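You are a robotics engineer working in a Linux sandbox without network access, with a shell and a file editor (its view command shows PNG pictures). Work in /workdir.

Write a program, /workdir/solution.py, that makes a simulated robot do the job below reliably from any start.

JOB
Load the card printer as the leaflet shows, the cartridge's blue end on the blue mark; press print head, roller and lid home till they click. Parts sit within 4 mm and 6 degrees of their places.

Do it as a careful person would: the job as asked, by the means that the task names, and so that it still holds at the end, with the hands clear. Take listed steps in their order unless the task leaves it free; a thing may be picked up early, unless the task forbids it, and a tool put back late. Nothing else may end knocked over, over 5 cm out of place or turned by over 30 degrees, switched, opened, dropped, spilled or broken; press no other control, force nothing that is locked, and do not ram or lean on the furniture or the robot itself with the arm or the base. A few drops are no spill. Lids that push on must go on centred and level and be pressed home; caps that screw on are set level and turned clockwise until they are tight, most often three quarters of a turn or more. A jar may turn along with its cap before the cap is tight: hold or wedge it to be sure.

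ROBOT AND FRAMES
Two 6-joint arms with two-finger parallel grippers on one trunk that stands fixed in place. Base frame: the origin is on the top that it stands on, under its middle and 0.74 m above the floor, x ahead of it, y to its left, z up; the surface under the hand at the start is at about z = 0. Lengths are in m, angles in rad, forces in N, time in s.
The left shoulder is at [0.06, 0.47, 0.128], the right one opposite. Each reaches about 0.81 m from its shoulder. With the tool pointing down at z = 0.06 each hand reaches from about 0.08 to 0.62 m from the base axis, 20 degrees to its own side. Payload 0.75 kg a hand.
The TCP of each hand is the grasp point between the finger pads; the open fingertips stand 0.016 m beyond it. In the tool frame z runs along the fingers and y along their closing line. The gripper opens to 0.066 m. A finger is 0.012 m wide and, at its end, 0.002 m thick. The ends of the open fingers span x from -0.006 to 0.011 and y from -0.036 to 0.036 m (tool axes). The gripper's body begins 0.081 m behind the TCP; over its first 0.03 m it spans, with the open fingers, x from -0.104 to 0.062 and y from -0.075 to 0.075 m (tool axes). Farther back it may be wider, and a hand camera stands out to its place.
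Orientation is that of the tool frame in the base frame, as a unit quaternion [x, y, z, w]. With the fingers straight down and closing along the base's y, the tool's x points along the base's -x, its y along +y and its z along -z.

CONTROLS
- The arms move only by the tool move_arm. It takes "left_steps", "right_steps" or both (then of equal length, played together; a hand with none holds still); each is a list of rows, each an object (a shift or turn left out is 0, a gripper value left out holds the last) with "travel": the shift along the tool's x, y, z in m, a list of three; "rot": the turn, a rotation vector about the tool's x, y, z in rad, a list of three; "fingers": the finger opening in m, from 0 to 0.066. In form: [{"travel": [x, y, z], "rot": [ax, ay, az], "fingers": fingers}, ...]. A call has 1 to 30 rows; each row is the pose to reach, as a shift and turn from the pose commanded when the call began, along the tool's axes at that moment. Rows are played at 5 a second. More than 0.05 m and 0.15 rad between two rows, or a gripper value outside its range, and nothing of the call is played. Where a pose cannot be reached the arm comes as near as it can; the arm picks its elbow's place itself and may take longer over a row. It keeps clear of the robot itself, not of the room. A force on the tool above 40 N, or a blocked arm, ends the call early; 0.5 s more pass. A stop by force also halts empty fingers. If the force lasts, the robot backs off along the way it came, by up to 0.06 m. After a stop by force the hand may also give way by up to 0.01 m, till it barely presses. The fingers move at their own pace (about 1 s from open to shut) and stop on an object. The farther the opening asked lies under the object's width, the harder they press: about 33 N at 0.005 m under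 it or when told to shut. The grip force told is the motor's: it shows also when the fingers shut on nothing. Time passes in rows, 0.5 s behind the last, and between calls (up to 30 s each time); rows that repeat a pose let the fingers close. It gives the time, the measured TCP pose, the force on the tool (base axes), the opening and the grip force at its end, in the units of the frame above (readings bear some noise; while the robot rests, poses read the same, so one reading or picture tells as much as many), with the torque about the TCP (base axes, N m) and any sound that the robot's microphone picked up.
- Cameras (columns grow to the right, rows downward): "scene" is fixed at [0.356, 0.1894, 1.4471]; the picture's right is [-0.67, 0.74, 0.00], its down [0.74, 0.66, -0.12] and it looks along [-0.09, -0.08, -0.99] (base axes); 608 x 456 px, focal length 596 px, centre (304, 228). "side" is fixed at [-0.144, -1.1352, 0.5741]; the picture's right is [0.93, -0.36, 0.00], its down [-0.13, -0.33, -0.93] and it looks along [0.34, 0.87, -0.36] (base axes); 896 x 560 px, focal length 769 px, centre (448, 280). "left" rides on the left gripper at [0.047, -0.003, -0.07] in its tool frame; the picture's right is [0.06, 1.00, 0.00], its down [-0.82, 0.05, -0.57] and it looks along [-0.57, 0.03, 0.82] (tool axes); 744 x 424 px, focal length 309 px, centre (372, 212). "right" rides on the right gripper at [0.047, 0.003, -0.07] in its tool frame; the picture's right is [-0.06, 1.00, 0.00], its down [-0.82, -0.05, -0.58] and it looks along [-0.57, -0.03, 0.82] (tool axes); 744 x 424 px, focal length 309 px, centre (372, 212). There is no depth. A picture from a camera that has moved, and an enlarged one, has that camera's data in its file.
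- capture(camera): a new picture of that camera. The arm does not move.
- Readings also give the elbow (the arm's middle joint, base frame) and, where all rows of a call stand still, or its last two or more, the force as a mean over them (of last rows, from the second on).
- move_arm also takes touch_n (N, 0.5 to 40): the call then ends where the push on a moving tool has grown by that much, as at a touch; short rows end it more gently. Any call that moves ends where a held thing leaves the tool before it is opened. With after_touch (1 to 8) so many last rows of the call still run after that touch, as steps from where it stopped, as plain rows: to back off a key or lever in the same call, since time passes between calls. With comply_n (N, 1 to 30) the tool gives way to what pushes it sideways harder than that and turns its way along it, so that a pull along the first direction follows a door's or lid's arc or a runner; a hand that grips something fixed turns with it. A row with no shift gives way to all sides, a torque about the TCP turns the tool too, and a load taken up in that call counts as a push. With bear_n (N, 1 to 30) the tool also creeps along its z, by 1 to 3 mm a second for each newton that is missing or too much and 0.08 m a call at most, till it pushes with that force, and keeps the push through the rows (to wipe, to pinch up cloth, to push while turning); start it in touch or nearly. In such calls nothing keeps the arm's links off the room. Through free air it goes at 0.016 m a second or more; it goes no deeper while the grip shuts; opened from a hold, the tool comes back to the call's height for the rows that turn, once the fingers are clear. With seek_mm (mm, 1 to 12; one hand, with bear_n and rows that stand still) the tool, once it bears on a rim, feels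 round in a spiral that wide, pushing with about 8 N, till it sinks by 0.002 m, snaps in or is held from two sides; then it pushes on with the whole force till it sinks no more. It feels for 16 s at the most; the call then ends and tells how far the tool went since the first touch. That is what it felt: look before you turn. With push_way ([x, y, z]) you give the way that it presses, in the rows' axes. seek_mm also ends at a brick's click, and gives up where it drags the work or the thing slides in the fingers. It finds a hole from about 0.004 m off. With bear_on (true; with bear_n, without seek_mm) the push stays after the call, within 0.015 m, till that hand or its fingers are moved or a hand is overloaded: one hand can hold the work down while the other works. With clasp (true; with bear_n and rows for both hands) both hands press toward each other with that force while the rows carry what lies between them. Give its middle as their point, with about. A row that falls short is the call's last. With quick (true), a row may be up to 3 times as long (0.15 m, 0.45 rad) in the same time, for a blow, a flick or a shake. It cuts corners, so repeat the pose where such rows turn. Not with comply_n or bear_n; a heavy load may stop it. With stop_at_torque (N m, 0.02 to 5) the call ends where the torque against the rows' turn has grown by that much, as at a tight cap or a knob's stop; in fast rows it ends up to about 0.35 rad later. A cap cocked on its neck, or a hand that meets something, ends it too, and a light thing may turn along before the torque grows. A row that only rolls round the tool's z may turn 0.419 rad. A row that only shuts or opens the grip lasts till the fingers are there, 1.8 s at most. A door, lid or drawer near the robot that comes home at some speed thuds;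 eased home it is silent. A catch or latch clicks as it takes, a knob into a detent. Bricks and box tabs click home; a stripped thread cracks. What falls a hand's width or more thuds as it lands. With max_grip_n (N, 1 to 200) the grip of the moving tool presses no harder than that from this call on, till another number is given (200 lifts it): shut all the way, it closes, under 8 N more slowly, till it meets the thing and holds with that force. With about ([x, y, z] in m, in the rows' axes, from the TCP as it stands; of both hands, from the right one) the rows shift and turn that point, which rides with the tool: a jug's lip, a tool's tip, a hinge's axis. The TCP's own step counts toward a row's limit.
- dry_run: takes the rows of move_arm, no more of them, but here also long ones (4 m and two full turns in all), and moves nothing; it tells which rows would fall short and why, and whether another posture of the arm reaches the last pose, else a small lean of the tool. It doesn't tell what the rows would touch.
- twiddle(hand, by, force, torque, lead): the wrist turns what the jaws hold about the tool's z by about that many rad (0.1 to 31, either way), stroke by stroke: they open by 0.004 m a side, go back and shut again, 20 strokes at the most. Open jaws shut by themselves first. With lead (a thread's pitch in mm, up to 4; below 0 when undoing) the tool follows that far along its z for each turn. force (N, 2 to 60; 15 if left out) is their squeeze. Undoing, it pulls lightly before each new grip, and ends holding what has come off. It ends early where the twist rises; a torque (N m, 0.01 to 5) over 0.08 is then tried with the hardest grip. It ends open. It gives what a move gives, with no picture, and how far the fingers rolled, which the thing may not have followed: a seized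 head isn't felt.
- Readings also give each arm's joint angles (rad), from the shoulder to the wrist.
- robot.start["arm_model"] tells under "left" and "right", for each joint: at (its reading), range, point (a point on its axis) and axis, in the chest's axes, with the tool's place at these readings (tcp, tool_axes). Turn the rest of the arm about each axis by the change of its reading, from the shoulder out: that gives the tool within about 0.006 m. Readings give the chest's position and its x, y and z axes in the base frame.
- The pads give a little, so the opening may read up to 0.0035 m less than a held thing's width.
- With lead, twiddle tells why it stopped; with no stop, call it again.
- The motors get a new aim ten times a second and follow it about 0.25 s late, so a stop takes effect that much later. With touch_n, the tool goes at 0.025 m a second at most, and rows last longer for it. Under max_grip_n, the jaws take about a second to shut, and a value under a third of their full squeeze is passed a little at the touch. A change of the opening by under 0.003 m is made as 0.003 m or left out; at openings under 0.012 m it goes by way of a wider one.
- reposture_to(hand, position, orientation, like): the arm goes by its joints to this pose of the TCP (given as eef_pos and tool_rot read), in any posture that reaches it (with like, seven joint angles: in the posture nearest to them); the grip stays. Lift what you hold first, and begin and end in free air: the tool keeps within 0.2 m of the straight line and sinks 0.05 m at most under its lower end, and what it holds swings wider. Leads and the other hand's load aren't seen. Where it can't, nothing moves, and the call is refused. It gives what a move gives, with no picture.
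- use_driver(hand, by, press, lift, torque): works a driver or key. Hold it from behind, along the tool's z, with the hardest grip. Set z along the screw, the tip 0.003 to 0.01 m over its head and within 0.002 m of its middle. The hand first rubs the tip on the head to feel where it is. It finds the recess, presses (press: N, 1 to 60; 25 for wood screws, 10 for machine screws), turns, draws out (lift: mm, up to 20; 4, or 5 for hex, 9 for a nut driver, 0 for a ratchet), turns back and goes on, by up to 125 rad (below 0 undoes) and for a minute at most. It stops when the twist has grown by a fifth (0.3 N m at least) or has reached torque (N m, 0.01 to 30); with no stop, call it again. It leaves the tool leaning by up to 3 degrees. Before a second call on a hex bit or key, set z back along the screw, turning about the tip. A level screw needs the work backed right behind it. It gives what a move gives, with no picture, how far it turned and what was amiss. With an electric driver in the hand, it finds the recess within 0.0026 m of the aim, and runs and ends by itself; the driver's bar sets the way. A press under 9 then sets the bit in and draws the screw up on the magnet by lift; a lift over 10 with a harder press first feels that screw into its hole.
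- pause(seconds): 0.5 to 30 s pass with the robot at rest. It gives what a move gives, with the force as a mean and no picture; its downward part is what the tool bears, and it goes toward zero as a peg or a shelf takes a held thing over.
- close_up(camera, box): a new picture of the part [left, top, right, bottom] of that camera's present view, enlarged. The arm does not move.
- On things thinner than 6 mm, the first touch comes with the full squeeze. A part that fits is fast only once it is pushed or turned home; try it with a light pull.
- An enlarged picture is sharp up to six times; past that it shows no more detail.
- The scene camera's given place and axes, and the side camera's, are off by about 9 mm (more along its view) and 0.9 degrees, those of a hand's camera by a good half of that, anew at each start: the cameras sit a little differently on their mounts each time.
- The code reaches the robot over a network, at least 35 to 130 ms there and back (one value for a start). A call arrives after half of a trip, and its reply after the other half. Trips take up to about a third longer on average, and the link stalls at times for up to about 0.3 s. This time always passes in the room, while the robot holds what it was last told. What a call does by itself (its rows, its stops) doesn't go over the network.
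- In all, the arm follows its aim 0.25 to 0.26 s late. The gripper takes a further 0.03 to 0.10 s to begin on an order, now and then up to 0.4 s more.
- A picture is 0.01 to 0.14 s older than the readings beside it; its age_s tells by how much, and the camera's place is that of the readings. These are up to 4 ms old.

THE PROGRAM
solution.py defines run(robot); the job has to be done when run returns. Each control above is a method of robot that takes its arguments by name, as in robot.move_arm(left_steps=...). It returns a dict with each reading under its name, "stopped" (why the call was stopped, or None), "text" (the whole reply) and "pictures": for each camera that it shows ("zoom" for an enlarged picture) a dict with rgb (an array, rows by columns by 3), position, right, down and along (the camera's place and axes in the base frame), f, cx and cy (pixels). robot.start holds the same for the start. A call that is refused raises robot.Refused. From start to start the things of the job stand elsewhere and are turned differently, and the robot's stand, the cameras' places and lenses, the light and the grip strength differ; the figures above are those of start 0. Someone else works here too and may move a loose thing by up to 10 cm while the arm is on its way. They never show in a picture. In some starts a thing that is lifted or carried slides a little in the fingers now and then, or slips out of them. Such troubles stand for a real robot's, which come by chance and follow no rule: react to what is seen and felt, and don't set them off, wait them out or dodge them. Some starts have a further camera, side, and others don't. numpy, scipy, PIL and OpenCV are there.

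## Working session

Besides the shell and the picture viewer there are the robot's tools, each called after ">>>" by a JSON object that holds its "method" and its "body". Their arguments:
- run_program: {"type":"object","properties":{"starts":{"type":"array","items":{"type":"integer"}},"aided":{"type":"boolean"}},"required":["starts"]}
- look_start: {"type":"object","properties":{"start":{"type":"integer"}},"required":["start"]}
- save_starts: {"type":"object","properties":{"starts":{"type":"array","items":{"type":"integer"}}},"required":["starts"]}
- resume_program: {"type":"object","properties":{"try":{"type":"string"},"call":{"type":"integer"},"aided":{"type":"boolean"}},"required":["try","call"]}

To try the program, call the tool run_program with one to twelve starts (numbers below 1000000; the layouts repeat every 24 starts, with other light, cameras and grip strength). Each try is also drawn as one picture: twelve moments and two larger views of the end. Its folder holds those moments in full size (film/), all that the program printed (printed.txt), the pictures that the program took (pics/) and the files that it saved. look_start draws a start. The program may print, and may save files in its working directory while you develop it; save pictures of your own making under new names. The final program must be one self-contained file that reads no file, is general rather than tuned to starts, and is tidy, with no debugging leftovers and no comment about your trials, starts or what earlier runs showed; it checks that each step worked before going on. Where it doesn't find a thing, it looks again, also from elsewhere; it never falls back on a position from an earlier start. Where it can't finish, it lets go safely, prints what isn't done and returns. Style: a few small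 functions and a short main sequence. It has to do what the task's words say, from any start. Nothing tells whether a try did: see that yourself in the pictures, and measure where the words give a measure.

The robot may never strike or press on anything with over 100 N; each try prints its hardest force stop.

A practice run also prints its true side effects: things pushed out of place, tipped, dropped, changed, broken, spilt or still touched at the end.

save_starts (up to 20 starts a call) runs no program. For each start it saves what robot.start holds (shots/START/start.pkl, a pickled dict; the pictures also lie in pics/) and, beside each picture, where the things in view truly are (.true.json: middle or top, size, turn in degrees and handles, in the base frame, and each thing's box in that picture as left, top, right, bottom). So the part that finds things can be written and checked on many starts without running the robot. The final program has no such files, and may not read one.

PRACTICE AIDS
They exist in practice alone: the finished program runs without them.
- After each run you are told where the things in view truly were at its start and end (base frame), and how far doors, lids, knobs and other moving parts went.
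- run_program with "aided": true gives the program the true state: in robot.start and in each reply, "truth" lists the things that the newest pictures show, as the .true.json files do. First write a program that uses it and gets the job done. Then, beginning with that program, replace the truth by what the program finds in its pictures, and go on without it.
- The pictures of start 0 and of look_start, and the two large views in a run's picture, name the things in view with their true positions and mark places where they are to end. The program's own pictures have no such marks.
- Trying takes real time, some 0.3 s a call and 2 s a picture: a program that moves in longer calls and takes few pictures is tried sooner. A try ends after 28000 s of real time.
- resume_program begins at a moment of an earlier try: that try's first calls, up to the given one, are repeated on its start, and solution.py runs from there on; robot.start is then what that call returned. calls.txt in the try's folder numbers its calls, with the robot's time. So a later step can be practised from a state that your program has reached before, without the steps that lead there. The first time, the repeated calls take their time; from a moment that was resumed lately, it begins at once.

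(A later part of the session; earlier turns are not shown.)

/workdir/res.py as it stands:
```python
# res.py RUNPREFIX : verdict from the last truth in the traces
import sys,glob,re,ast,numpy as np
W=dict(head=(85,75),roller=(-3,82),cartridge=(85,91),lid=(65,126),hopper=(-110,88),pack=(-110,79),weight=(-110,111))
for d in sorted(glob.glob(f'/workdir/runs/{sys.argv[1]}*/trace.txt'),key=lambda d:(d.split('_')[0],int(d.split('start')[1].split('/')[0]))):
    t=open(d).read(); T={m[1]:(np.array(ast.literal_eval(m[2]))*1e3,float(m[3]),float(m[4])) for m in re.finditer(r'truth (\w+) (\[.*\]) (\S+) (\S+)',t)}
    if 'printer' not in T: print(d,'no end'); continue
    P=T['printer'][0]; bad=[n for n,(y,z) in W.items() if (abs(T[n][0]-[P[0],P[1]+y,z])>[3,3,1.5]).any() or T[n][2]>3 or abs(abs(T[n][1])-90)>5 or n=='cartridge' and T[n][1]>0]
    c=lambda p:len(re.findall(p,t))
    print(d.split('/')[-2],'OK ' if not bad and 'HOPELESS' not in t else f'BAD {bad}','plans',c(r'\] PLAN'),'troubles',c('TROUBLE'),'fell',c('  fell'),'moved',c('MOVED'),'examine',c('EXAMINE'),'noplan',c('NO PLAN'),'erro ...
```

>>> {"method": "run_program", "body": {"starts": [110,111,112,113,114,115,116], "aided": true}}

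```text
start 110: the program ran to its end; ended at 986 s after 396 calls; force stops 0; side effects: none; picture: runs/038_start110/film.png
truly, at the start (base frame, m): ribbon cartridge middle [0.362, 0.231, 0.031], turned -17.0 degrees; card hopper middle [0.193, -0.12, 0.028], turned -27.0 degrees; blank card pack middle [0.093, 0.312, 0.015], turned -180.0 degrees; card weight middle [0.351, 0.358, 0.017], turned -139.0 degrees; print head middle [0.509, 0.302, 0.012], turned -128.0 degrees; cleaning roller middle [0.15, 0.14, 0.01], turned -166.0 degrees; printer lid middle [0.593, -0.418, 0.028], turned 116.0 degrees; card printer middle [0.355, -0.065, 0.053], turned -90.0 degrees; card printer leaflet middle [0.619, -0.027, 0.133], turned -93.0 degrees
truly, at the end (base frame, m): ribbon cartridge middle [0.355, 0.02, 0.091], turned -90.0 degrees; card hopper middle [0.355, -0.176, 0.088], turned 90.0 degrees; blank card pack middle [0.355, -0.176, 0.079], turned 90.0 degrees; card weight middle [0.354, -0.176, 0.111], turned 91.0 degrees; print head middle [0.355, 0.02, 0.075], turned 90.0 degrees; cleaning roller middle [0.355, -0.068, 0.082], turned 90.0 degrees; printer lid middle [0.355, 0.0, 0.126], turned -90.0 degrees

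start 111: the program ran to its end; ended at 953 s after 406 calls; force stops 0; side effects: none; picture: runs/038_start111/film.png
truly, at the start (base frame, m): ribbon cartridge middle [0.236, 0.31, 0.031], turned 54.0 degrees; card hopper middle [0.065, -0.251, 0.028], turned 121.0 degrees; blank card pack middle [0.206, 0.053, 0.015], turned -142.0 degrees; card weight middle [0.469, 0.193, 0.017], turned 104.0 degrees; print head middle [0.489, -0.053, 0.012], turned -154.0 degrees; cleaning roller middle [0.293, 0.177, 0.01], turned -111.0 degrees; printer lid middle [0.537, -0.42, 0.028], turned 0.0 degrees; card printer middle [0.355, -0.065, 0.053], turned -90.0 degrees; card printer leaflet middle [0.631, -0.064, 0.133], turned -91.0 degrees
truly, at the end (base frame, m): ribbon cartridge middle [0.355, 0.02, 0.091], turned -90.0 degrees; card hopper middle [0.355, -0.176, 0.088], turned -90.0 degrees; blank card pack middle [0.356, -0.175, 0.079], turned -90.0 degrees; card weight middle [0.354, -0.176, 0.111], turned -90.0 degrees; print head middle [0.355, 0.02, 0.075], turned -90.0 degrees; cleaning roller middle [0.355, -0.068, 0.082], turned -90.0 degrees; printer lid middle [0.355, 0.0, 0.126], turned -90.0 degrees

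start 112: the program ran to its end; ended at 925 s after 405 calls; force stops 0; side effects: none; picture: runs/038_start112/film.png
truly, at the start (base frame, m): ribbon cartridge middle [0.458, 0.186, 0.031], turned -178.0 degrees; card hopper middle [0.161, -0.089, 0.028], turned -54.0 degrees; blank card pack middle [0.188, 0.364, 0.015], turned -177.0 degrees; card weight middle [0.38, 0.312, 0.017], turned -61.0 degrees; print head middle [0.152, 0.065, 0.012], turned 79.0 degrees; cleaning roller middle [0.259, 0.23, 0.01], turned -83.0 degrees; printer lid middle [0.462, -0.405, 0.028], turned 36.0 degrees; card printer middle [0.355, -0.065, 0.053], turned -90.0 degrees
truly, at the end (base frame, m): card hopper middle [0.356, -0.176, 0.088], turned 90.0 degrees; blank card pack middle [0.356, -0.176, 0.079], turned -90.0 degrees; card weight middle [0.356, -0.177, 0.111], turned -90.0 degrees; print head middle [0.355, 0.02, 0.075], turned 90.0 degrees; cleaning roller middle [0.355, -0.068, 0.082], turned 90.0 degrees; printer lid middle [0.355, 0.0, 0.126], turned 90.0 degrees

start 113: the program ran to its end; ended at 1165 s after 479 calls; force stops 0; side effects: none; picture: runs/038_start113/film.png
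truly, at the start (base frame, m): ribbon cartridge middle [0.09, 0.196, 0.031], turned -61.0 degrees; card hopper middle [0.296, -0.251, 0.028], turned -18.0 degrees; blank card pack middle [0.411, 0.528, 0.015], turned 45.0 degrees; card weight middle [0.582, 0.37, 0.017], turned 170.0 degrees; print head middle [0.132, 0.044, 0.012], turned -28.0 degrees; cleaning roller middle [0.493, 0.095, 0.01], turned -172.0 degrees; printer lid middle [0.564, -0.304, 0.028], turned -36.0 degrees; card printer middle [0.355, 0.035, 0.053], turned -90.0 degrees; card printer leaflet middle [0.634, 0.04, 0.133], turned -90.0 degrees
truly, at the end (base frame, m): ribbon cartridge middle [0.355, 0.12, 0.091], turned -90.0 degrees; card hopper middle [0.356, -0.076, 0.088], turned -90.0 degrees; blank card pack middle [0.356, -0.075, 0.079], turned 90.0 degrees; card weight middle [0.356, -0.077, 0.111], turned 89.0 degrees; print head middle [0.355, 0.12, 0.075], turned -90.0 degrees; cleaning roller middle [0.355, 0.032, 0.082], turned -90.0 degrees; printer lid middle [0.355, 0.1, 0.126], turned 90.0 degrees

start 114: the program ran to its end; ended at 867 s after 393 calls; force stops 0; side effects: none; picture: runs/038_start114/film.png
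truly, at the start (base frame, m): ribbon cartridge middle [0.411, 0.221, 0.031], turned -4.0 degrees; card hopper middle [0.168, -0.195, 0.028], turned -10.0 degrees; blank card pack middle [0.265, 0.414, 0.015], turned 35.0 degrees; card weight middle [0.246, 0.231, 0.017], turned -5.0 degrees; print head middle [0.176, -0.074, 0.012], turned 83.0 degrees; cleaning roller middle [0.498, 0.326, 0.01], turned -17.0 degrees; printer lid middle [0.488, -0.414, 0.028], turned 81.0 degrees; card printer middle [0.355, -0.065, 0.053], turned -90.0 degrees; card printer leaflet middle [0.601, -0.037, 0.133], turned -89.0 degrees
truly, at the end (base frame, m): ribbon cartridge middle [0.355, 0.02, 0.091], turned -90.0 degrees; card hopper middle [0.356, -0.176, 0.088], turned 90.0 degrees; blank card pack middle [0.355, -0.176, 0.079], turned -90.0 degrees; card weight middle [0.354, -0.175, 0.111], turned 91.0 degrees; print head middle [0.355, 0.02, 0.075], turned 90.0 degrees; cleaning roller middle [0.355, -0.068, 0.082], turned -90.0 degrees; printer lid middle [0.355, 0.0, 0.126], turned -90.0 degrees

start 115: the program ran to its end; ended at 823 s after 384 calls; force stops 0; side effects: none; picture: runs/038_start115/film.png
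truly, at the start (base frame, m): ribbon cartridge middle [0.406, 0.334, 0.031], turned 56.0 degrees; card hopper middle [0.151, -0.106, 0.028], turned 150.0 degrees; blank card pack middle [0.264, 0.466, 0.015], turned 101.0 degrees; card weight middle [0.13, 0.044, 0.017], turned 68.0 degrees; print head middle [0.483, 0.189, 0.012], turned 43.0 degrees; cleaning roller middle [0.127, 0.309, 0.01], turned 127.0 degrees; printer lid middle [0.363, -0.332, 0.028], turned -166.0 degrees; card printer middle [0.355, 0.035, 0.053], turned -90.0 degrees; card printer leaflet middle [0.634, 0.04, 0.133], turned -90.0 degrees
truly, at the end (base frame, m): ribbon cartridge middle [0.355, 0.12, 0.091], turned -90.0 degrees; card hopper middle [0.355, -0.075, 0.088], turned -90.0 degrees; blank card pack middle [0.355, -0.075, 0.079], turned 90.0 degrees; card weight middle [0.355, -0.076, 0.111], turned -90.0 degrees; print head middle [0.355, 0.12, 0.075], turned -90.0 degrees; cleaning roller middle [0.355, 0.032, 0.082], turned 90.0 degrees; printer lid middle [0.355, 0.1, 0.126], turned 90.0 degrees

start 116: the program ran to its end; ended at 1106 s after 473 calls; force stops 0; side effects: none; picture: runs/038_start116/film.png
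truly, at the start (base frame, m): ribbon cartridge middle [0.583, 0.387, 0.031], turned -163.0 degrees; card hopper middle [0.189, 0.06, 0.028], turned 122.0 degrees; blank card pack middle [0.355, 0.48, 0.015], turned 40.0 degrees; card weight middle [0.158, 0.234, 0.017], turned 47.0 degrees; print head middle [0.489, 0.121, 0.012], turned 24.0 degrees; cleaning roller middle [0.414, 0.305, 0.01], turned -68.0 degrees; printer lid middle [0.371, -0.312, 0.028], turned -116.0 degrees; card printer middle [0.355, 0.035, 0.053], turned -90.0 degrees
truly, at the end (base frame, m): ribbon cartridge middle [0.354, 0.12, 0.091], turned -90.0 degrees; card hopper middle [0.355, -0.076, 0.088], turned 90.0 degrees; blank card pack middle [0.355, -0.077, 0.079], turned -90.0 degrees; card weight middle [0.355, -0.077, 0.111], turned -90.0 degrees; print head middle [0.355, 0.12, 0.075], turned -90.0 degrees; cleaning roller middle [0.355, 0.032, 0.082], turned 90.0 degrees; printer lid middle [0.355, 0.1, 0.126], turned 90.0 degrees
```

```bash
cd /workdir && python3 res.py 038; tail -15 runs/038_start112/trace.txt; cat runs/038_start112/printed.txt | tail -5
```

```text
038_start110 OK  plans 12 troubles 1 fell 0 moved 0 examine 0 noplan 0  real 1154s
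038_start111 OK  plans 13 troubles 1 fell 0 moved 2 examine 0 noplan 0  real 1110s
038_start112 OK  plans 13 troubles 0 fell 0 moved 3 examine 0 noplan 0  real 1085s
038_start113 OK  plans 15 troubles 0 fell 0 moved 2 examine 0 noplan 0  real 1366s
038_start114 OK  plans 12 troubles 0 fell 0 moved 0 examine 0 noplan 0  real 1017s
038_start115 OK  plans 12 troubles 0 fell 0 moved 0 examine 0 noplan 0  real 953s
038_start116 OK  plans 15 troubles 0 fell 0 moved 1 examine 0 noplan 0  real 1224s
[398] DRAW_NEAR
[399]   grip 66 -> 66.0 0.1N
[402]  look109 right pri62/14 hop48/12 
[402] CONFIRM weight ok 0.72(-1 -0 -0 -1 -1 1) 0.73(1 -3 -2 0 1 1) 0.73(-1 -0 -0 -1 -1 1) 0.73(1 -2 -2 0 0 0) true (0 -1 1) -90.0 0
[402] SEATED weight t=915.3
[405] END real 1085s
[405]   truth cartridge [0.355, 0.02, 0.091] -90.0 0
[405]   truth hopper [0.356, -0.176, 0.088] 90.0 0
[405]   truth pack [0.356, -0.176, 0.079] -90.0 0
[405]   truth weight [0.356, -0.177, 0.111] -90.0 0
[405]   truth head [0.355, 0.02, 0.075] 90.0 0
[405]   truth roller [0.355, -0.068, 0.082] 90.0 0
[405]   truth lid [0.355, 0.0, 0.126] 90.0 0
[405]   truth printer [0.355, -0.065, 0.053] -90.0 0
[405]   truth leaflet [0.634, -0.06, 0.133] -90.0 0
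```

View /workdir/runs/038_start112/film.png

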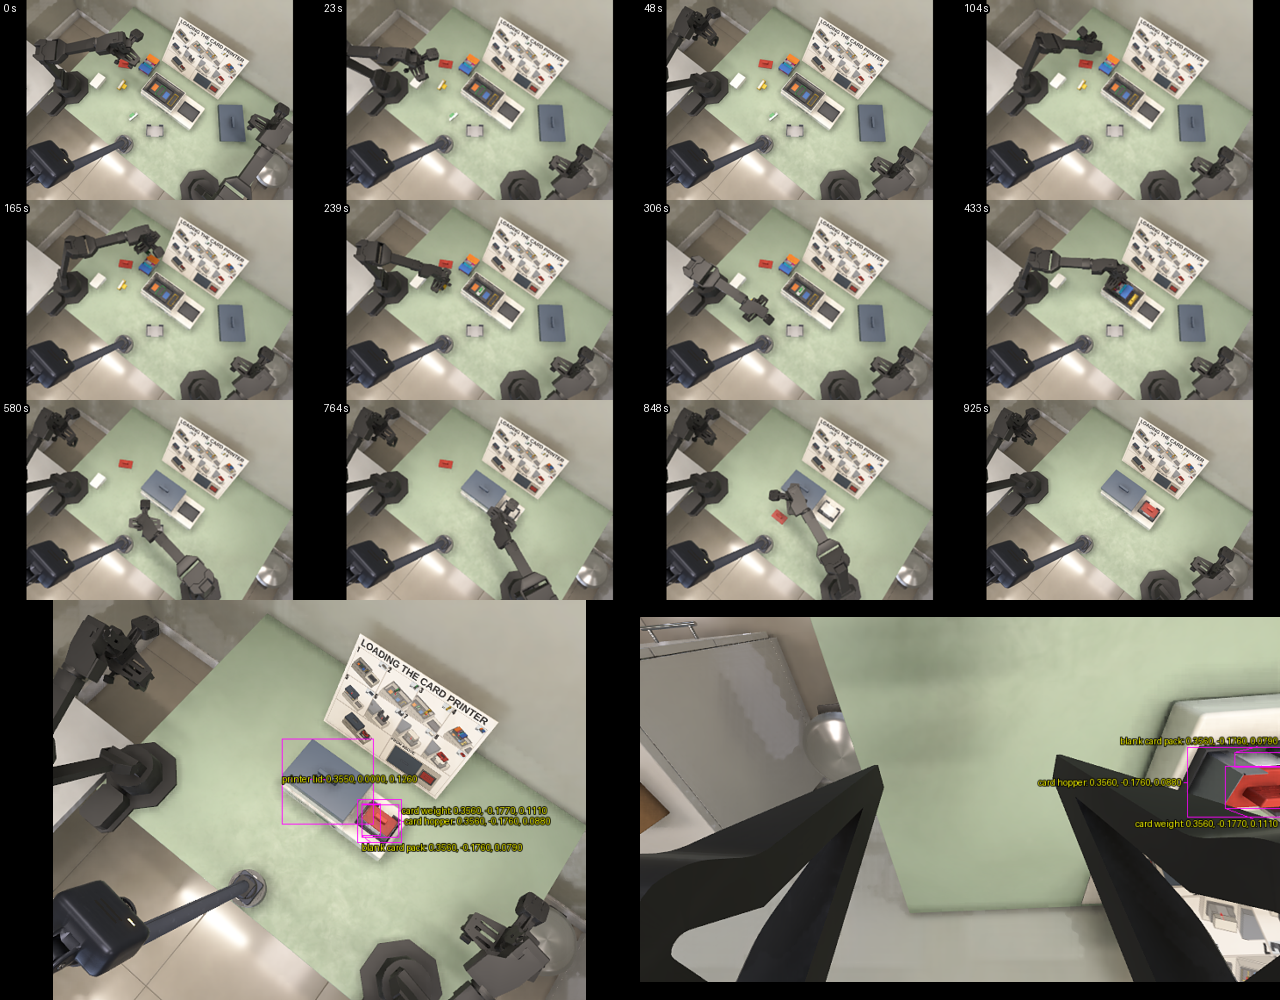

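```bash
cd /workdir && sed -n 1,420p core.py
```

```text
"""Load the card printer: print head, roller, cartridge, lid, hopper, card pack, weight."""
import collections
import contextlib
import functools
import itertools
import re

import cv2
import numpy as np
from numpy.linalg import inv, norm
from scipy.spatial.transform import Rotation

MM, DEG = 1e-3, np.pi / 180
EYE = np.eye(4)


# ---------------------------------------------------------------- poses and kinematics

def shift(x=0., y=0., z=0.):
    T = np.eye(4)
    T[:3, 3] = x, y, z
    return T


def turn(axis, angle):
    i, j = (axis + 1) % 3, (axis + 2) % 3
    T = np.eye(4)
    T[i, i] = T[j, j] = np.cos(angle)
    T[j, i] = np.sin(angle)
    T[i, j] = -T[j, i]
    return T


def twist(x):
    T = shift(*x[:3])
    T[:3, :3] = Rotation.from_rotvec(x[3:]).as_matrix()
    return T


def untwist(T):
    return np.r_[T[:3, 3], Rotation.from_matrix(T[:3, :3]).as_rotvec()]


def gap(A, B):
    """Shift and turn, in base axes, that take pose A to pose B."""
    return np.r_[B[:3, 3] - A[:3, 3], untwist(B @ inv(A))[3:]]


def moved(T, x):
    return shift(*T[:3, 3]) @ twist(x) @ shift(*-T[:3, 3]) @ T


def between(A, B, share):
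    return moved(A, gap(A, B) * share)


def spreads(mm, degrees):
    """Three shifts and three turns, from one figure for all or one for each."""
    return np.r_[np.ones(3) * mm * MM, np.ones(3) * degrees * DEG]


def near(A, B, mm, degrees):
    return (abs(gap(A, B)) < spreads(mm, degrees)).all()


def adjoint(T):
    R = T[:3, :3]
    return np.block([[R, np.cross(T[:3, 3], R.T).T], [np.zeros((3, 3)), R]])


def apply(T, points):
    return points @ T[:3, :3].T + T[:3, 3]


def unit(v):
    return v / (norm(v, axis=-1, keepdims=True) + 1e-12)


SIDE = {'left': 1, 'right': -1}
DOWN = turn(1, np.pi)
FLANGE = shift(0.1997) @ turn(1, np.pi / 2)
LOWEST = np.array([-1.0, -1.6, 0.6, -1.9, 0.3, -2.9])
HIGHEST = np.array([2.0, 1.12, 2.85, 1.9, 2.1, 2.9])


def links(side, q):
    steps = (shift(0.06, 0.47 * side, 0.128) @ turn(2, -side * q[0]), turn(1, q[1]),
             shift(0.06, 0, 0.3) @ turn(1, q[2] - np.pi / 2), shift(0.2) @ turn(0, -side * q[3]),
             shift(0.1) @ turn(1, q[4]), turn(0, -side * q[5]), FLANGE)
    return list(itertools.accumulate(steps, np.matmul))


def tool_pose(side, q):
    return links(side, q)[-1]


def jacobian(side, q):
    """How the joints shift and turn the tool, in base axes about the base's origin."""
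    frames = links(side, q)
    axes = np.array([F[:3, k] * (1 if k == 1 else -side) for F, k in zip(frames, (2, 1, 1, 0, 1, 0))])
    return np.vstack([np.cross([F[:3, 3] for F in frames[:6]], axes).T, axes.T])


def joint_angles(side, T):
    """The elbow-up posture for each tool pose in T; a stretched arm where it is too far."""
    F = np.moveaxis(T @ inv(FLANGE), (-2, -1), (0, 1))
    x, y, z = F[0, 3] - 0.06, F[1, 3] - 0.47 * side, F[2, 3] - 0.128
    upper, crook = np.hypot(0.06, 0.3), np.arctan2(0.06, 0.3)
    bend = np.arccos(np.clip((x * x + y * y + z * z - upper ** 2 - 0.09) / (0.6 * upper), -1, 1))
    waist, elbow = np.arctan2(y, x), bend + crook
    shoulder = np.arctan2(np.hypot(x, y), z) - np.arctan2(0.3 * np.sin(bend), upper + 0.3 * np.cos(bend)) - crook
    out, across = np.cos(waist) * F[0] + np.sin(waist) * F[1], np.cos(waist) * F[1] - np.sin(waist) * F[0]
    c, s = np.sin(shoulder + elbow), -np.cos(shoulder + elbow)
    along, up = c * out - s * F[2], s * out + c * F[2]
    return np.stack([-side * waist, shoulder, elbow, -side * np.arctan2(across[0], -up[0]),
                     np.arccos(np.clip(along[0], -1, 1)), -side * np.arctan2(along[1], along[2])], -1)


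def corners(x, y, z):
    return MM * np.array(list(itertools.product(x, y, z)), float)


def wedge(*ends):
    """Eight corners of a piece of finger from its two ends: z, x and y of the inner side, x and y of the outer."""
    return MM * np.array([(x, y, z) for z, *sides in ends for xs, y in (sides[:2], sides[2:]) for x in xs])


PAD = shift(3.5 * MM, 0, 13 * MM)
KNUCKLE, ROOT = (-36, (-20, 27), 5, (-12, 19), 24.5), (-52, (-25, 32), 2, (-17, 24), 27)
FINGER = [wedge((15.7, (-1.5, 8.5), 0, (-1.5, 8.5), 2), KNUCKLE), wedge(KNUCKLE, ROOT),
          wedge(ROOT, (-78, (-25, 30), 2, (-17, 22), 27))]
FINGER_IN_VIEW = FINGER[:2] + [corners((-25, 24), (14, 36), (-80, -42))]
HAND = [corners((-21, 21), (-75, 75), (-106, -78)), corners((20, 63), (-15, 15), (-102, -77)),
        corners((-112, -20), (-28, 28), (-145, -93)), corners((-32, 32), (-38, 38), (-230, -100))]
LIMBS = [(0, corners((-75, 75), (-75, 75), (-128, 25))), (1, corners((-25, 45), (-30, 30), (0, 325))),
         (2, corners((-30, 290), (-35, 35), (-28, 28)))]


def finger_pieces(width, pieces=FINGER):
    return [(piece + [0, width / 2, 0]) * [1, g, 1] for piece in pieces for g in (-1, 1)]


def arm_pieces(side, q, width):
    """The whole arm as convex pieces of eight corners."""
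    frames = links(side, q)
    return ([apply(frames[-1], piece) for piece in finger_pieces(width) + HAND]
            + [apply(frames[i], piece) for i, piece in LIMBS])


# ---------------------------------------------------------------- what the things look like

# Bounds on log(red / green), log(green / blue) and log(brightness / the table's), after white balance.
COLOURS = {
    'table': ((-0.30, -0.05), (0.03, 0.28), (-0.9, 0.6)),
    'green': ((-3.0, -0.42), (0.18, 3.0), (-3, 3)),
    'yellow': ((-0.08, 0.33), (0.55, 4.0), (-3, 3)),
    'orange': ((0.32, 0.95), (0.38, 4.0), (-3, 3)),
    'red': ((0.45, 3.0), (-0.15, 0.36), (-3, 3)),
    'blue': ((-1.2, -0.2), (-2.0, -0.3), (-3, 3)),
    'slate': ((-0.36, -0.05), (-0.34, -0.08), (-1.5, 0.15)),
    'white': ((-0.05, 0.12), (-0.1, 0.14), (-0.25, 3)),
    'grey': ((-0.09, 0.12), (-0.14, 0.08), (-1.6, 0.5)),
    'dark': ((-0.12, 0.12), (-0.16, 0.10), (-3, -0.3)),
}
ANY, BEHIND = len(COLOURS), len(COLOURS) + 1
TINT = {name: i for i, name in enumerate(COLOURS)} | {None: ANY}


def span(half, middle=0):
    return middle - half, middle + half


class Shape:
    """A thing as coloured boxes, with points every `pitch` along its edges. Sizes are given in mm."""

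    def __init__(self, pitch, thin=False):
        self.pitch, self.thin, self.edges = pitch, thin, np.zeros((0, 14))
        self.boxes, self.tints = np.zeros((0, 2, 3)), []

    def edge(self, a, b, faces=(0, 0, 1, 0, 0, 1), radius=0, weight=1):
        a, b = np.array(a, float), np.array(b, float)
        n = max(1, round(norm(b - a) / self.pitch))
        points = a + (0.04 + 0.92 * (np.arange(n)[:, None] + 0.5) / n) * (b - a)
        rest = np.tile(np.r_[unit(b - a), faces, radius * MM, weight], (n, 1))
        self.edges = np.vstack([self.edges, np.hstack([points * MM, rest])])

    def rectangle(self, x, y, z, weight=1):
        corners = [(x[0], y[0], z), (x[1], y[0], z), (x[1], y[1], z), (x[0], y[1], z)]
        for i in range(4):
            self.edge(corners[i - 1], corners[i], weight=weight)

    def box(self, x, y, z, colour=None):
        self.boxes = np.concatenate([self.boxes, np.sort([x, y, z]).T[None] * MM])
        self.tints.append(TINT[colour])

    def block(self, x, y, z, colour=None, radius=0, joined='', weight=1):
        """A box with its edges, but for those of the faces in `joined` (x, y, z: low; X, Y, Z: high)."""
        self.box(x, y, z, colour)
        ends, axes = np.sort([x, y, z]), np.eye(3)
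        for k, a, b in itertools.product(range(3), (0, 1), (0, 1)):
            i, j = (k + 1) % 3, (k + 2) % 3
            if 'xyzXYZ'[i + 3 * a] not in joined and 'xyzXYZ'[j + 3 * b] not in joined:
                p = axes[i] * ends[i, a] + axes[j] * ends[j, b]
                faces = np.r_[axes[i] * (2 * a - 1), axes[j] * (2 * b - 1)]
                self.edge(p + axes[k] * ends[k, 0], p + axes[k] * ends[k, 1], faces, radius, weight)

    def walls(self, y, hx, hy, thick, z, colour):
        for g in (-1, 1):
            self.box((g * hx, g * (hx + thick)), span(hy + thick, y), z, colour)
            self.box(span(hx + thick), (y + g * hy, y + g * (hy + thick)), z, colour)

    def socket(self, y, hx, hy, z, thick, colour):
        """A low frame with a bevel inside; z holds the heights of its foot, bevel and top."""
        self.walls(y, hx, hy, thick, z[:2], colour)
        self.walls(y, hx + thick - 1, hy + thick - 1, 1, z[1:], colour)
        for grow, height, weight in ((0, z[0], 1), (0, z[1], 0.5), (thick, z[0], 1), (thick, z[2], 1)):
            self.rectangle(span(hx + grow), span(hy + grow, y), height, weight)

    def bounds(self):
        return np.array([self.boxes[:, 0].min(0), self.boxes[:, 1].max(0)])

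    def outline(self, eye):
        """Edge points as seen from `eye`: on the rounded edge, on the sharp one, direction, weight."""
        sharp, along, n1, n2 = (self.edges[:, i:i + 3] for i in (0, 3, 6, 9))
        radius, weight = self.edges[:, 12:13], self.edges[:, 13]
        sight = unit(eye - sharp)
        a, b = (n1 * sight).sum(1), (n2 * sight).sum(1)
        out = unit(np.cross(along, sight))
        out = np.where((a * b < 0)[:, None], out * np.sign((out * (n1 + n2)).sum(1))[:, None], unit(n1 + n2))
        crease = np.where(a * b < 0, 1, np.clip(1 - radius[:, 0] / (2 * MM), 0, 1))
        return sharp + radius * (out - n1 - n2), sharp, along, weight * crease * (np.maximum(a, b) > 0)

    def cast(self, eye, points, grow=0.):
        """For rays from `eye`: where each first meets a box (1 is at its point), its colour and its face's axis."""
        slope, ends = 1 / (points - eye + 1e-12), self.boxes + [[-grow], [grow]] - eye
        near, far = -np.inf, np.inf
        for k in range(3):
            a, b = ends[:, 0, k] * slope[:, k:k + 1], ends[:, 1, k] * slope[:, k:k + 1]
            near, far = np.maximum(near, np.minimum(a, b)), np.minimum(far, np.maximum(a, b))
        near = np.where((near < far) & (far > 0), near, np.inf)
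        first, box = near.min(1), near.argmin(1)
        tints = np.where(np.isinf(first), BEHIND, np.array(self.tints)[box])
        return first, tints, (ends[box] * slope[:, None]).min(1).argmax(1)


FLOOR, BAY, HEAD_Y, ROLLER_Y, TRAY_Y = 60.6, 65, 85, -3, -110


def printer_shape():
    s = Shape(7)
    s.block(span(75), span(175), (2, 60), 'white', 8, weight=0.3)
    s.block(span(68), span(104, BAY), (60, 98.5), joined='z')
    s.boxes, s.tints = s.boxes[:1], s.tints[:1]
    s.walls(BAY, 58, 94, 10, (60, 98.5), 'white')
    s.walls(BAY, 58, 94, 4.1, (98.5, 105), 'dark')
    s.walls(BAY, 58, 94, 6.1, (98.5, 99), 'dark')
    s.box(span(58), span(94, BAY), (60, FLOOR), 'dark')
    s.box(span(32), span(48, TRAY_Y), (60, 60.3), 'dark')
    for grow, z in ((0, 98.5), (0, 105), (4.1, 105), (6.1, 98.5)):
        s.rectangle(span(58 + grow), span(94 + grow, BAY), z, 0.5)
    for y, colour in ((HEAD_Y - 40, 'blue'), (HEAD_Y + 40, 'orange')):
        s.box(span(20), span(14, y), (60, FLOOR + 0.3), colour)
        s.rectangle(span(20), span(14, y), FLOOR + 0.3, 3)
    s.socket(HEAD_Y, 30.5, 12.5, (FLOOR, 64.5, 67.8), 3.1, 'green')
    s.socket(ROLLER_Y, 33.5, 10.5, (FLOOR, 64.5, 67.8), 3.1, 'yellow')
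    s.socket(HEAD_Y, 38.5, 60.5, (FLOOR, 67.7, 72), 3.1, 'dark')
    s.socket(TRAY_Y, 31.6, 47.6, (60.2, 66, 72), 3.1, 'dark')
    return s


def head_shape():
    s = Shape(2.5)
    s.block(span(12), span(30), (0, 9), None, 0.5)
    s.block(span(6), span(14), (7, 29), 'green', 2, 'z', 2)
    s.rectangle(span(6), span(14), 9.3, 2)
    for y in (-27, -23, -19, 19, 23, 27):
        s.block(span(10), span(0.8, y), (9, 14.2), joined='z', weight=0.3)
    return s


def roller_shape():
    s = Shape(2.5)
    s.block(span(10), span(33), (18.7, 21.8), 'yellow', 0.6)
    s.block(span(6), span(14), (20, 43.8), 'yellow', 2, 'z')
    for g in (-1, 1):
        s.block(span(10), (30 * g, 33 * g), (0, 18.7), 'yellow', 0.6, 'Z')
        s.box(span(5.5 + 1.8 * g), span(30), span(5.5 - 1.8 * g, 9.4))
        for k in (-1, 1):
            s.edge((8 * g, -29, 9.4 + 8 * k), (8 * g, 29, 9.4 + 8 * k), (g, 0, 0, 0, 0, k), 8, 0.4)
    return s


def cartridge_shape():
    s = Shape(4)
    for g, colour in ((-1, 'blue'), (1, 'orange')):
        s.block((35 * g, 38 * g), span(60), (0, 38), None, 0.8, weight=0.6)
        s.block(span(38), (22 * g, 58 * g), (38, 41), colour, 0.8)
    s.block(span(38), span(7), (38, 41), 'grey', 0.8)
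    s.block(span(17), span(6), (39, 62), 'grey', 2, 'z')
    s.box(span(35), span(52), (12, 35))
    return s


def plate_shape(x, y, thick, radius, tab, top, colour, pitch):
    s = Shape(pitch)
    s.block(span(x), span(y), (0, thick), colour, radius)
    if tab:
        s.block(span(6), span(tab), (thick - 2, top), colour, 2, 'z')
    return s


def lid_shape():
    s = plate_shape(68, 104, 32, 0.1, 30, 56, 'slate', 6)
    s.boxes[0, 0, 2] = 28 * MM
    s.walls(0, 64, 100, 4, (0, 28), 'slate')
    for z in (0, 28):
        for a, b in itertools.pairwise([(-64, -100, z), (64, -100, z), (64, 100, z), (-64, 100, z), (-64, -100, z)]):
            s.edge(a, b, (0, 0, -1, 0, 0, -1), weight=0.5)
    return s


def hopper_shape():
    s = Shape(4, thin=True)
    s.block(span(31), span(47), (0, 3.3), 'grey', joined='yY')
    for g, k in itertools.product((-1, 1), (-1, 1)):
        s.block((27.8 * k, 31 * k), (22 * g, 47 * g), (0, 51.5), 'grey', joined='yY'[g > 0] + 'Z')
        s.block((29.9 * k, 31 * k), (22 * g, 47 * g), (51.5, 55.7), 'grey', joined='Xx'[k > 0] + 'z')
        for inset, z in ((3.2, 3.3), (3.2, 51.5), (1.1, 55.7)):
            s.edge(((31 - inset) * k, 22 * g, z), ((31 - inset) * k, (47 - inset) * g, z))
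            s.edge((0, (47 - inset) * g, z), ((31 - inset) * k, (47 - inset) * g, z))
    for g in (-1, 1):
        s.block(span(31), (43.8 * g, 47 * g), (0, 51.5), 'grey', joined='Yy'[g > 0] + 'Z')
        s.block(span(31), (45.9 * g, 47 * g), (51.5, 55.7), 'grey', joined='Yy'[g > 0] + 'z')
    return s


def fingers_shape(width):
    s = Shape(2)
    s.box(span(0.1), span(width / MM / 2), (20, 20.2))
    for g in (-1, 1):
        for a, b, weight in (((8.5, 0, 15.7), (-1.4, 0, 15.7), 3), ((-1.4, 0, 15.7), (-17.4, 4.4, -30), 1),
                             ((8.5, 1.9, 15.7), (16.7, 19.7, -25), 1)):
            s.edge(*(np.add([a, b], [0, width / MM / 2, 0]) * [1, g, 1]), (0, 0, -1, 0, 0, -1), weight=weight)
    return s


def leaflet_shape():
    s = Shape(12)
    s.block(span(150), span(210), (-2, 0), 'white', joined='z')
    return s


def room_shape():
    """The leaning mast between the arms, and the space round their bases that the arms keep out of."""
    s = Shape(1)
    s.box(span(48), span(48), (0, 90))
    for z in range(90, 600, 40):
        s.box(span(42, 20 - 0.4 * z), span(32), (z, z + 40))
    for y, a in itertools.product((-470, 470), np.arange(9, 90, 9) * DEG):
        s.box(span(124 * np.cos(a), 60), span(124 * np.sin(a), y), (0, 86))
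    return s


SHAPES = {'printer': printer_shape(), 'head': head_shape(), 'roller': roller_shape(), 'cartridge': cartridge_shape(),
          'lid': lid_shape(), 'hopper': hopper_shape(),
          'pack': plate_shape(27, 43, 30, 0.4, 0, 0, 'white', 4),
          'weight': plate_shape(26, 42, 10, 1.5, 18, 34, 'red', 4), 'leaflet': leaflet_shape()}


def lying(name, T):
    """The pose of a thing that is turned as in T and touches the table at the origin."""
    R = shift(*-T[:3, 3]) @ T
    return shift(z=-min(apply(R, corners(*box.T / MM))[:, 2].min() for box in SHAPES[name].boxes)) @ R


def centred(name, T):
    """Pose T shifted so that the thing's middle is over the origin."""
    return shift(*-apply(T, SHAPES[name].bounds().mean(0))[:2]) @ T


# How a part may rest other than upright: the axis that it is turned about, by how much, and how rare that is.
USUAL, STEADY, SHAKY, LEANING = 0.03, 0.04, 0.06, 0.08
TIPPED = {'head': [(1, 90, 0), (1, 107, USUAL), (0, 90, SHAKY), (0, 133, SHAKY), (0, 180, SHAKY)],
          'roller': [(1, 90, 0), (1, 100, SHAKY), (0, 90, STEADY), (0, 131, SHAKY), (0, 180, SHAKY)],
          'cartridge': [(axis, g * a, rarity) for g in (-1, 1)
                        for axis, a, rarity in ((1, 90, STEADY), (0, 90, STEADY), (1, 135, SHAKY), (0, 158, SHAKY))],
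          'lid': [(1, 90, STEADY), (1, 159, SHAKY), (0, 180, SHAKY)],
          'hopper': [(1, 90, STEADY), (0, 90, STEADY), (0, 180, SHAKY)], 'pack': [(1, 90, STEADY), (0, 90, STEADY)],
          'weight': [(1, 130, STEADY), (0, 135, STEADY), (1, 90, SHAKY), (0, 90, SHAKY), (0, 180, SHAKY)]}
RESTS = {name: [(EYE, 0)] + [(lying(name, turn(axis, a * DEG)), rarity) for axis, a, rarity in TIPPED.get(name, [])]
         for name in SHAPES} | {'leaflet': [(shift(z=0.133) @ turn(1, -60 * DEG), 0)]}
KEY_COLOUR = {'printer': [], 'leaflet': [], 'lid': ['slate'], 'cartridge': ['blue', 'orange'], 'weight': ['red'],
              'roller': ['yellow'], 'head': ['green'], 'pack': ['white'], 'hopper': ['grey', 'white']}
KEY_TINTS = {name: [TINT[colour] for colour in colours] for name, colours in KEY_COLOUR.items()}
SMALL = 'head', 'roller'
ROOM = room_shape()


def twins(name, T):
    """The poses in which a thing is the same as at T: each part but the cartridge can be turned half round."""
    return [T] if name in ('cartridge', 'printer', 'leaflet') else [T, T @ turn(2, np.pi)]


def ways_to_lie(name, dropped):
    """Groups of poses at the origin: each rest by itself, and for a dropped part all others by their tilt."""
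    arc = 2 * np.pi / len(twins(name, EYE))
    leanings = [[lying(name, turn(0, tilt) @ turn(2, a)) for a in np.arange(0, arc - 0.1, 20 * DEG / np.sin(tilt))]
                for tilt in np.arange(20, 90 if name == 'pack' else 180, 20) * DEG]
    return [[rest] for rest, rarity in RESTS[name] if dropped or rarity <= USUAL] + leanings * dropped


# ---------------------------------------------------------------- finding things in pictures

class View:
    """One picture of the named camera, made ready for matching. `free` marks what nothing hides."""

    def __init__(self, camera, rgb, f, centre, up, table, free=None):
        self.camera, self.rgb, self.f, self.centre, self.up, self.table = camera, rgb, f, np.array(centre), up, table
        self.free = np.ones(rgb.shape[:2], np.uint8) if free is None else free
        self.smooth = cv2.GaussianBlur(rgb.astype(np.float32), (0, 0), 0.7)
```

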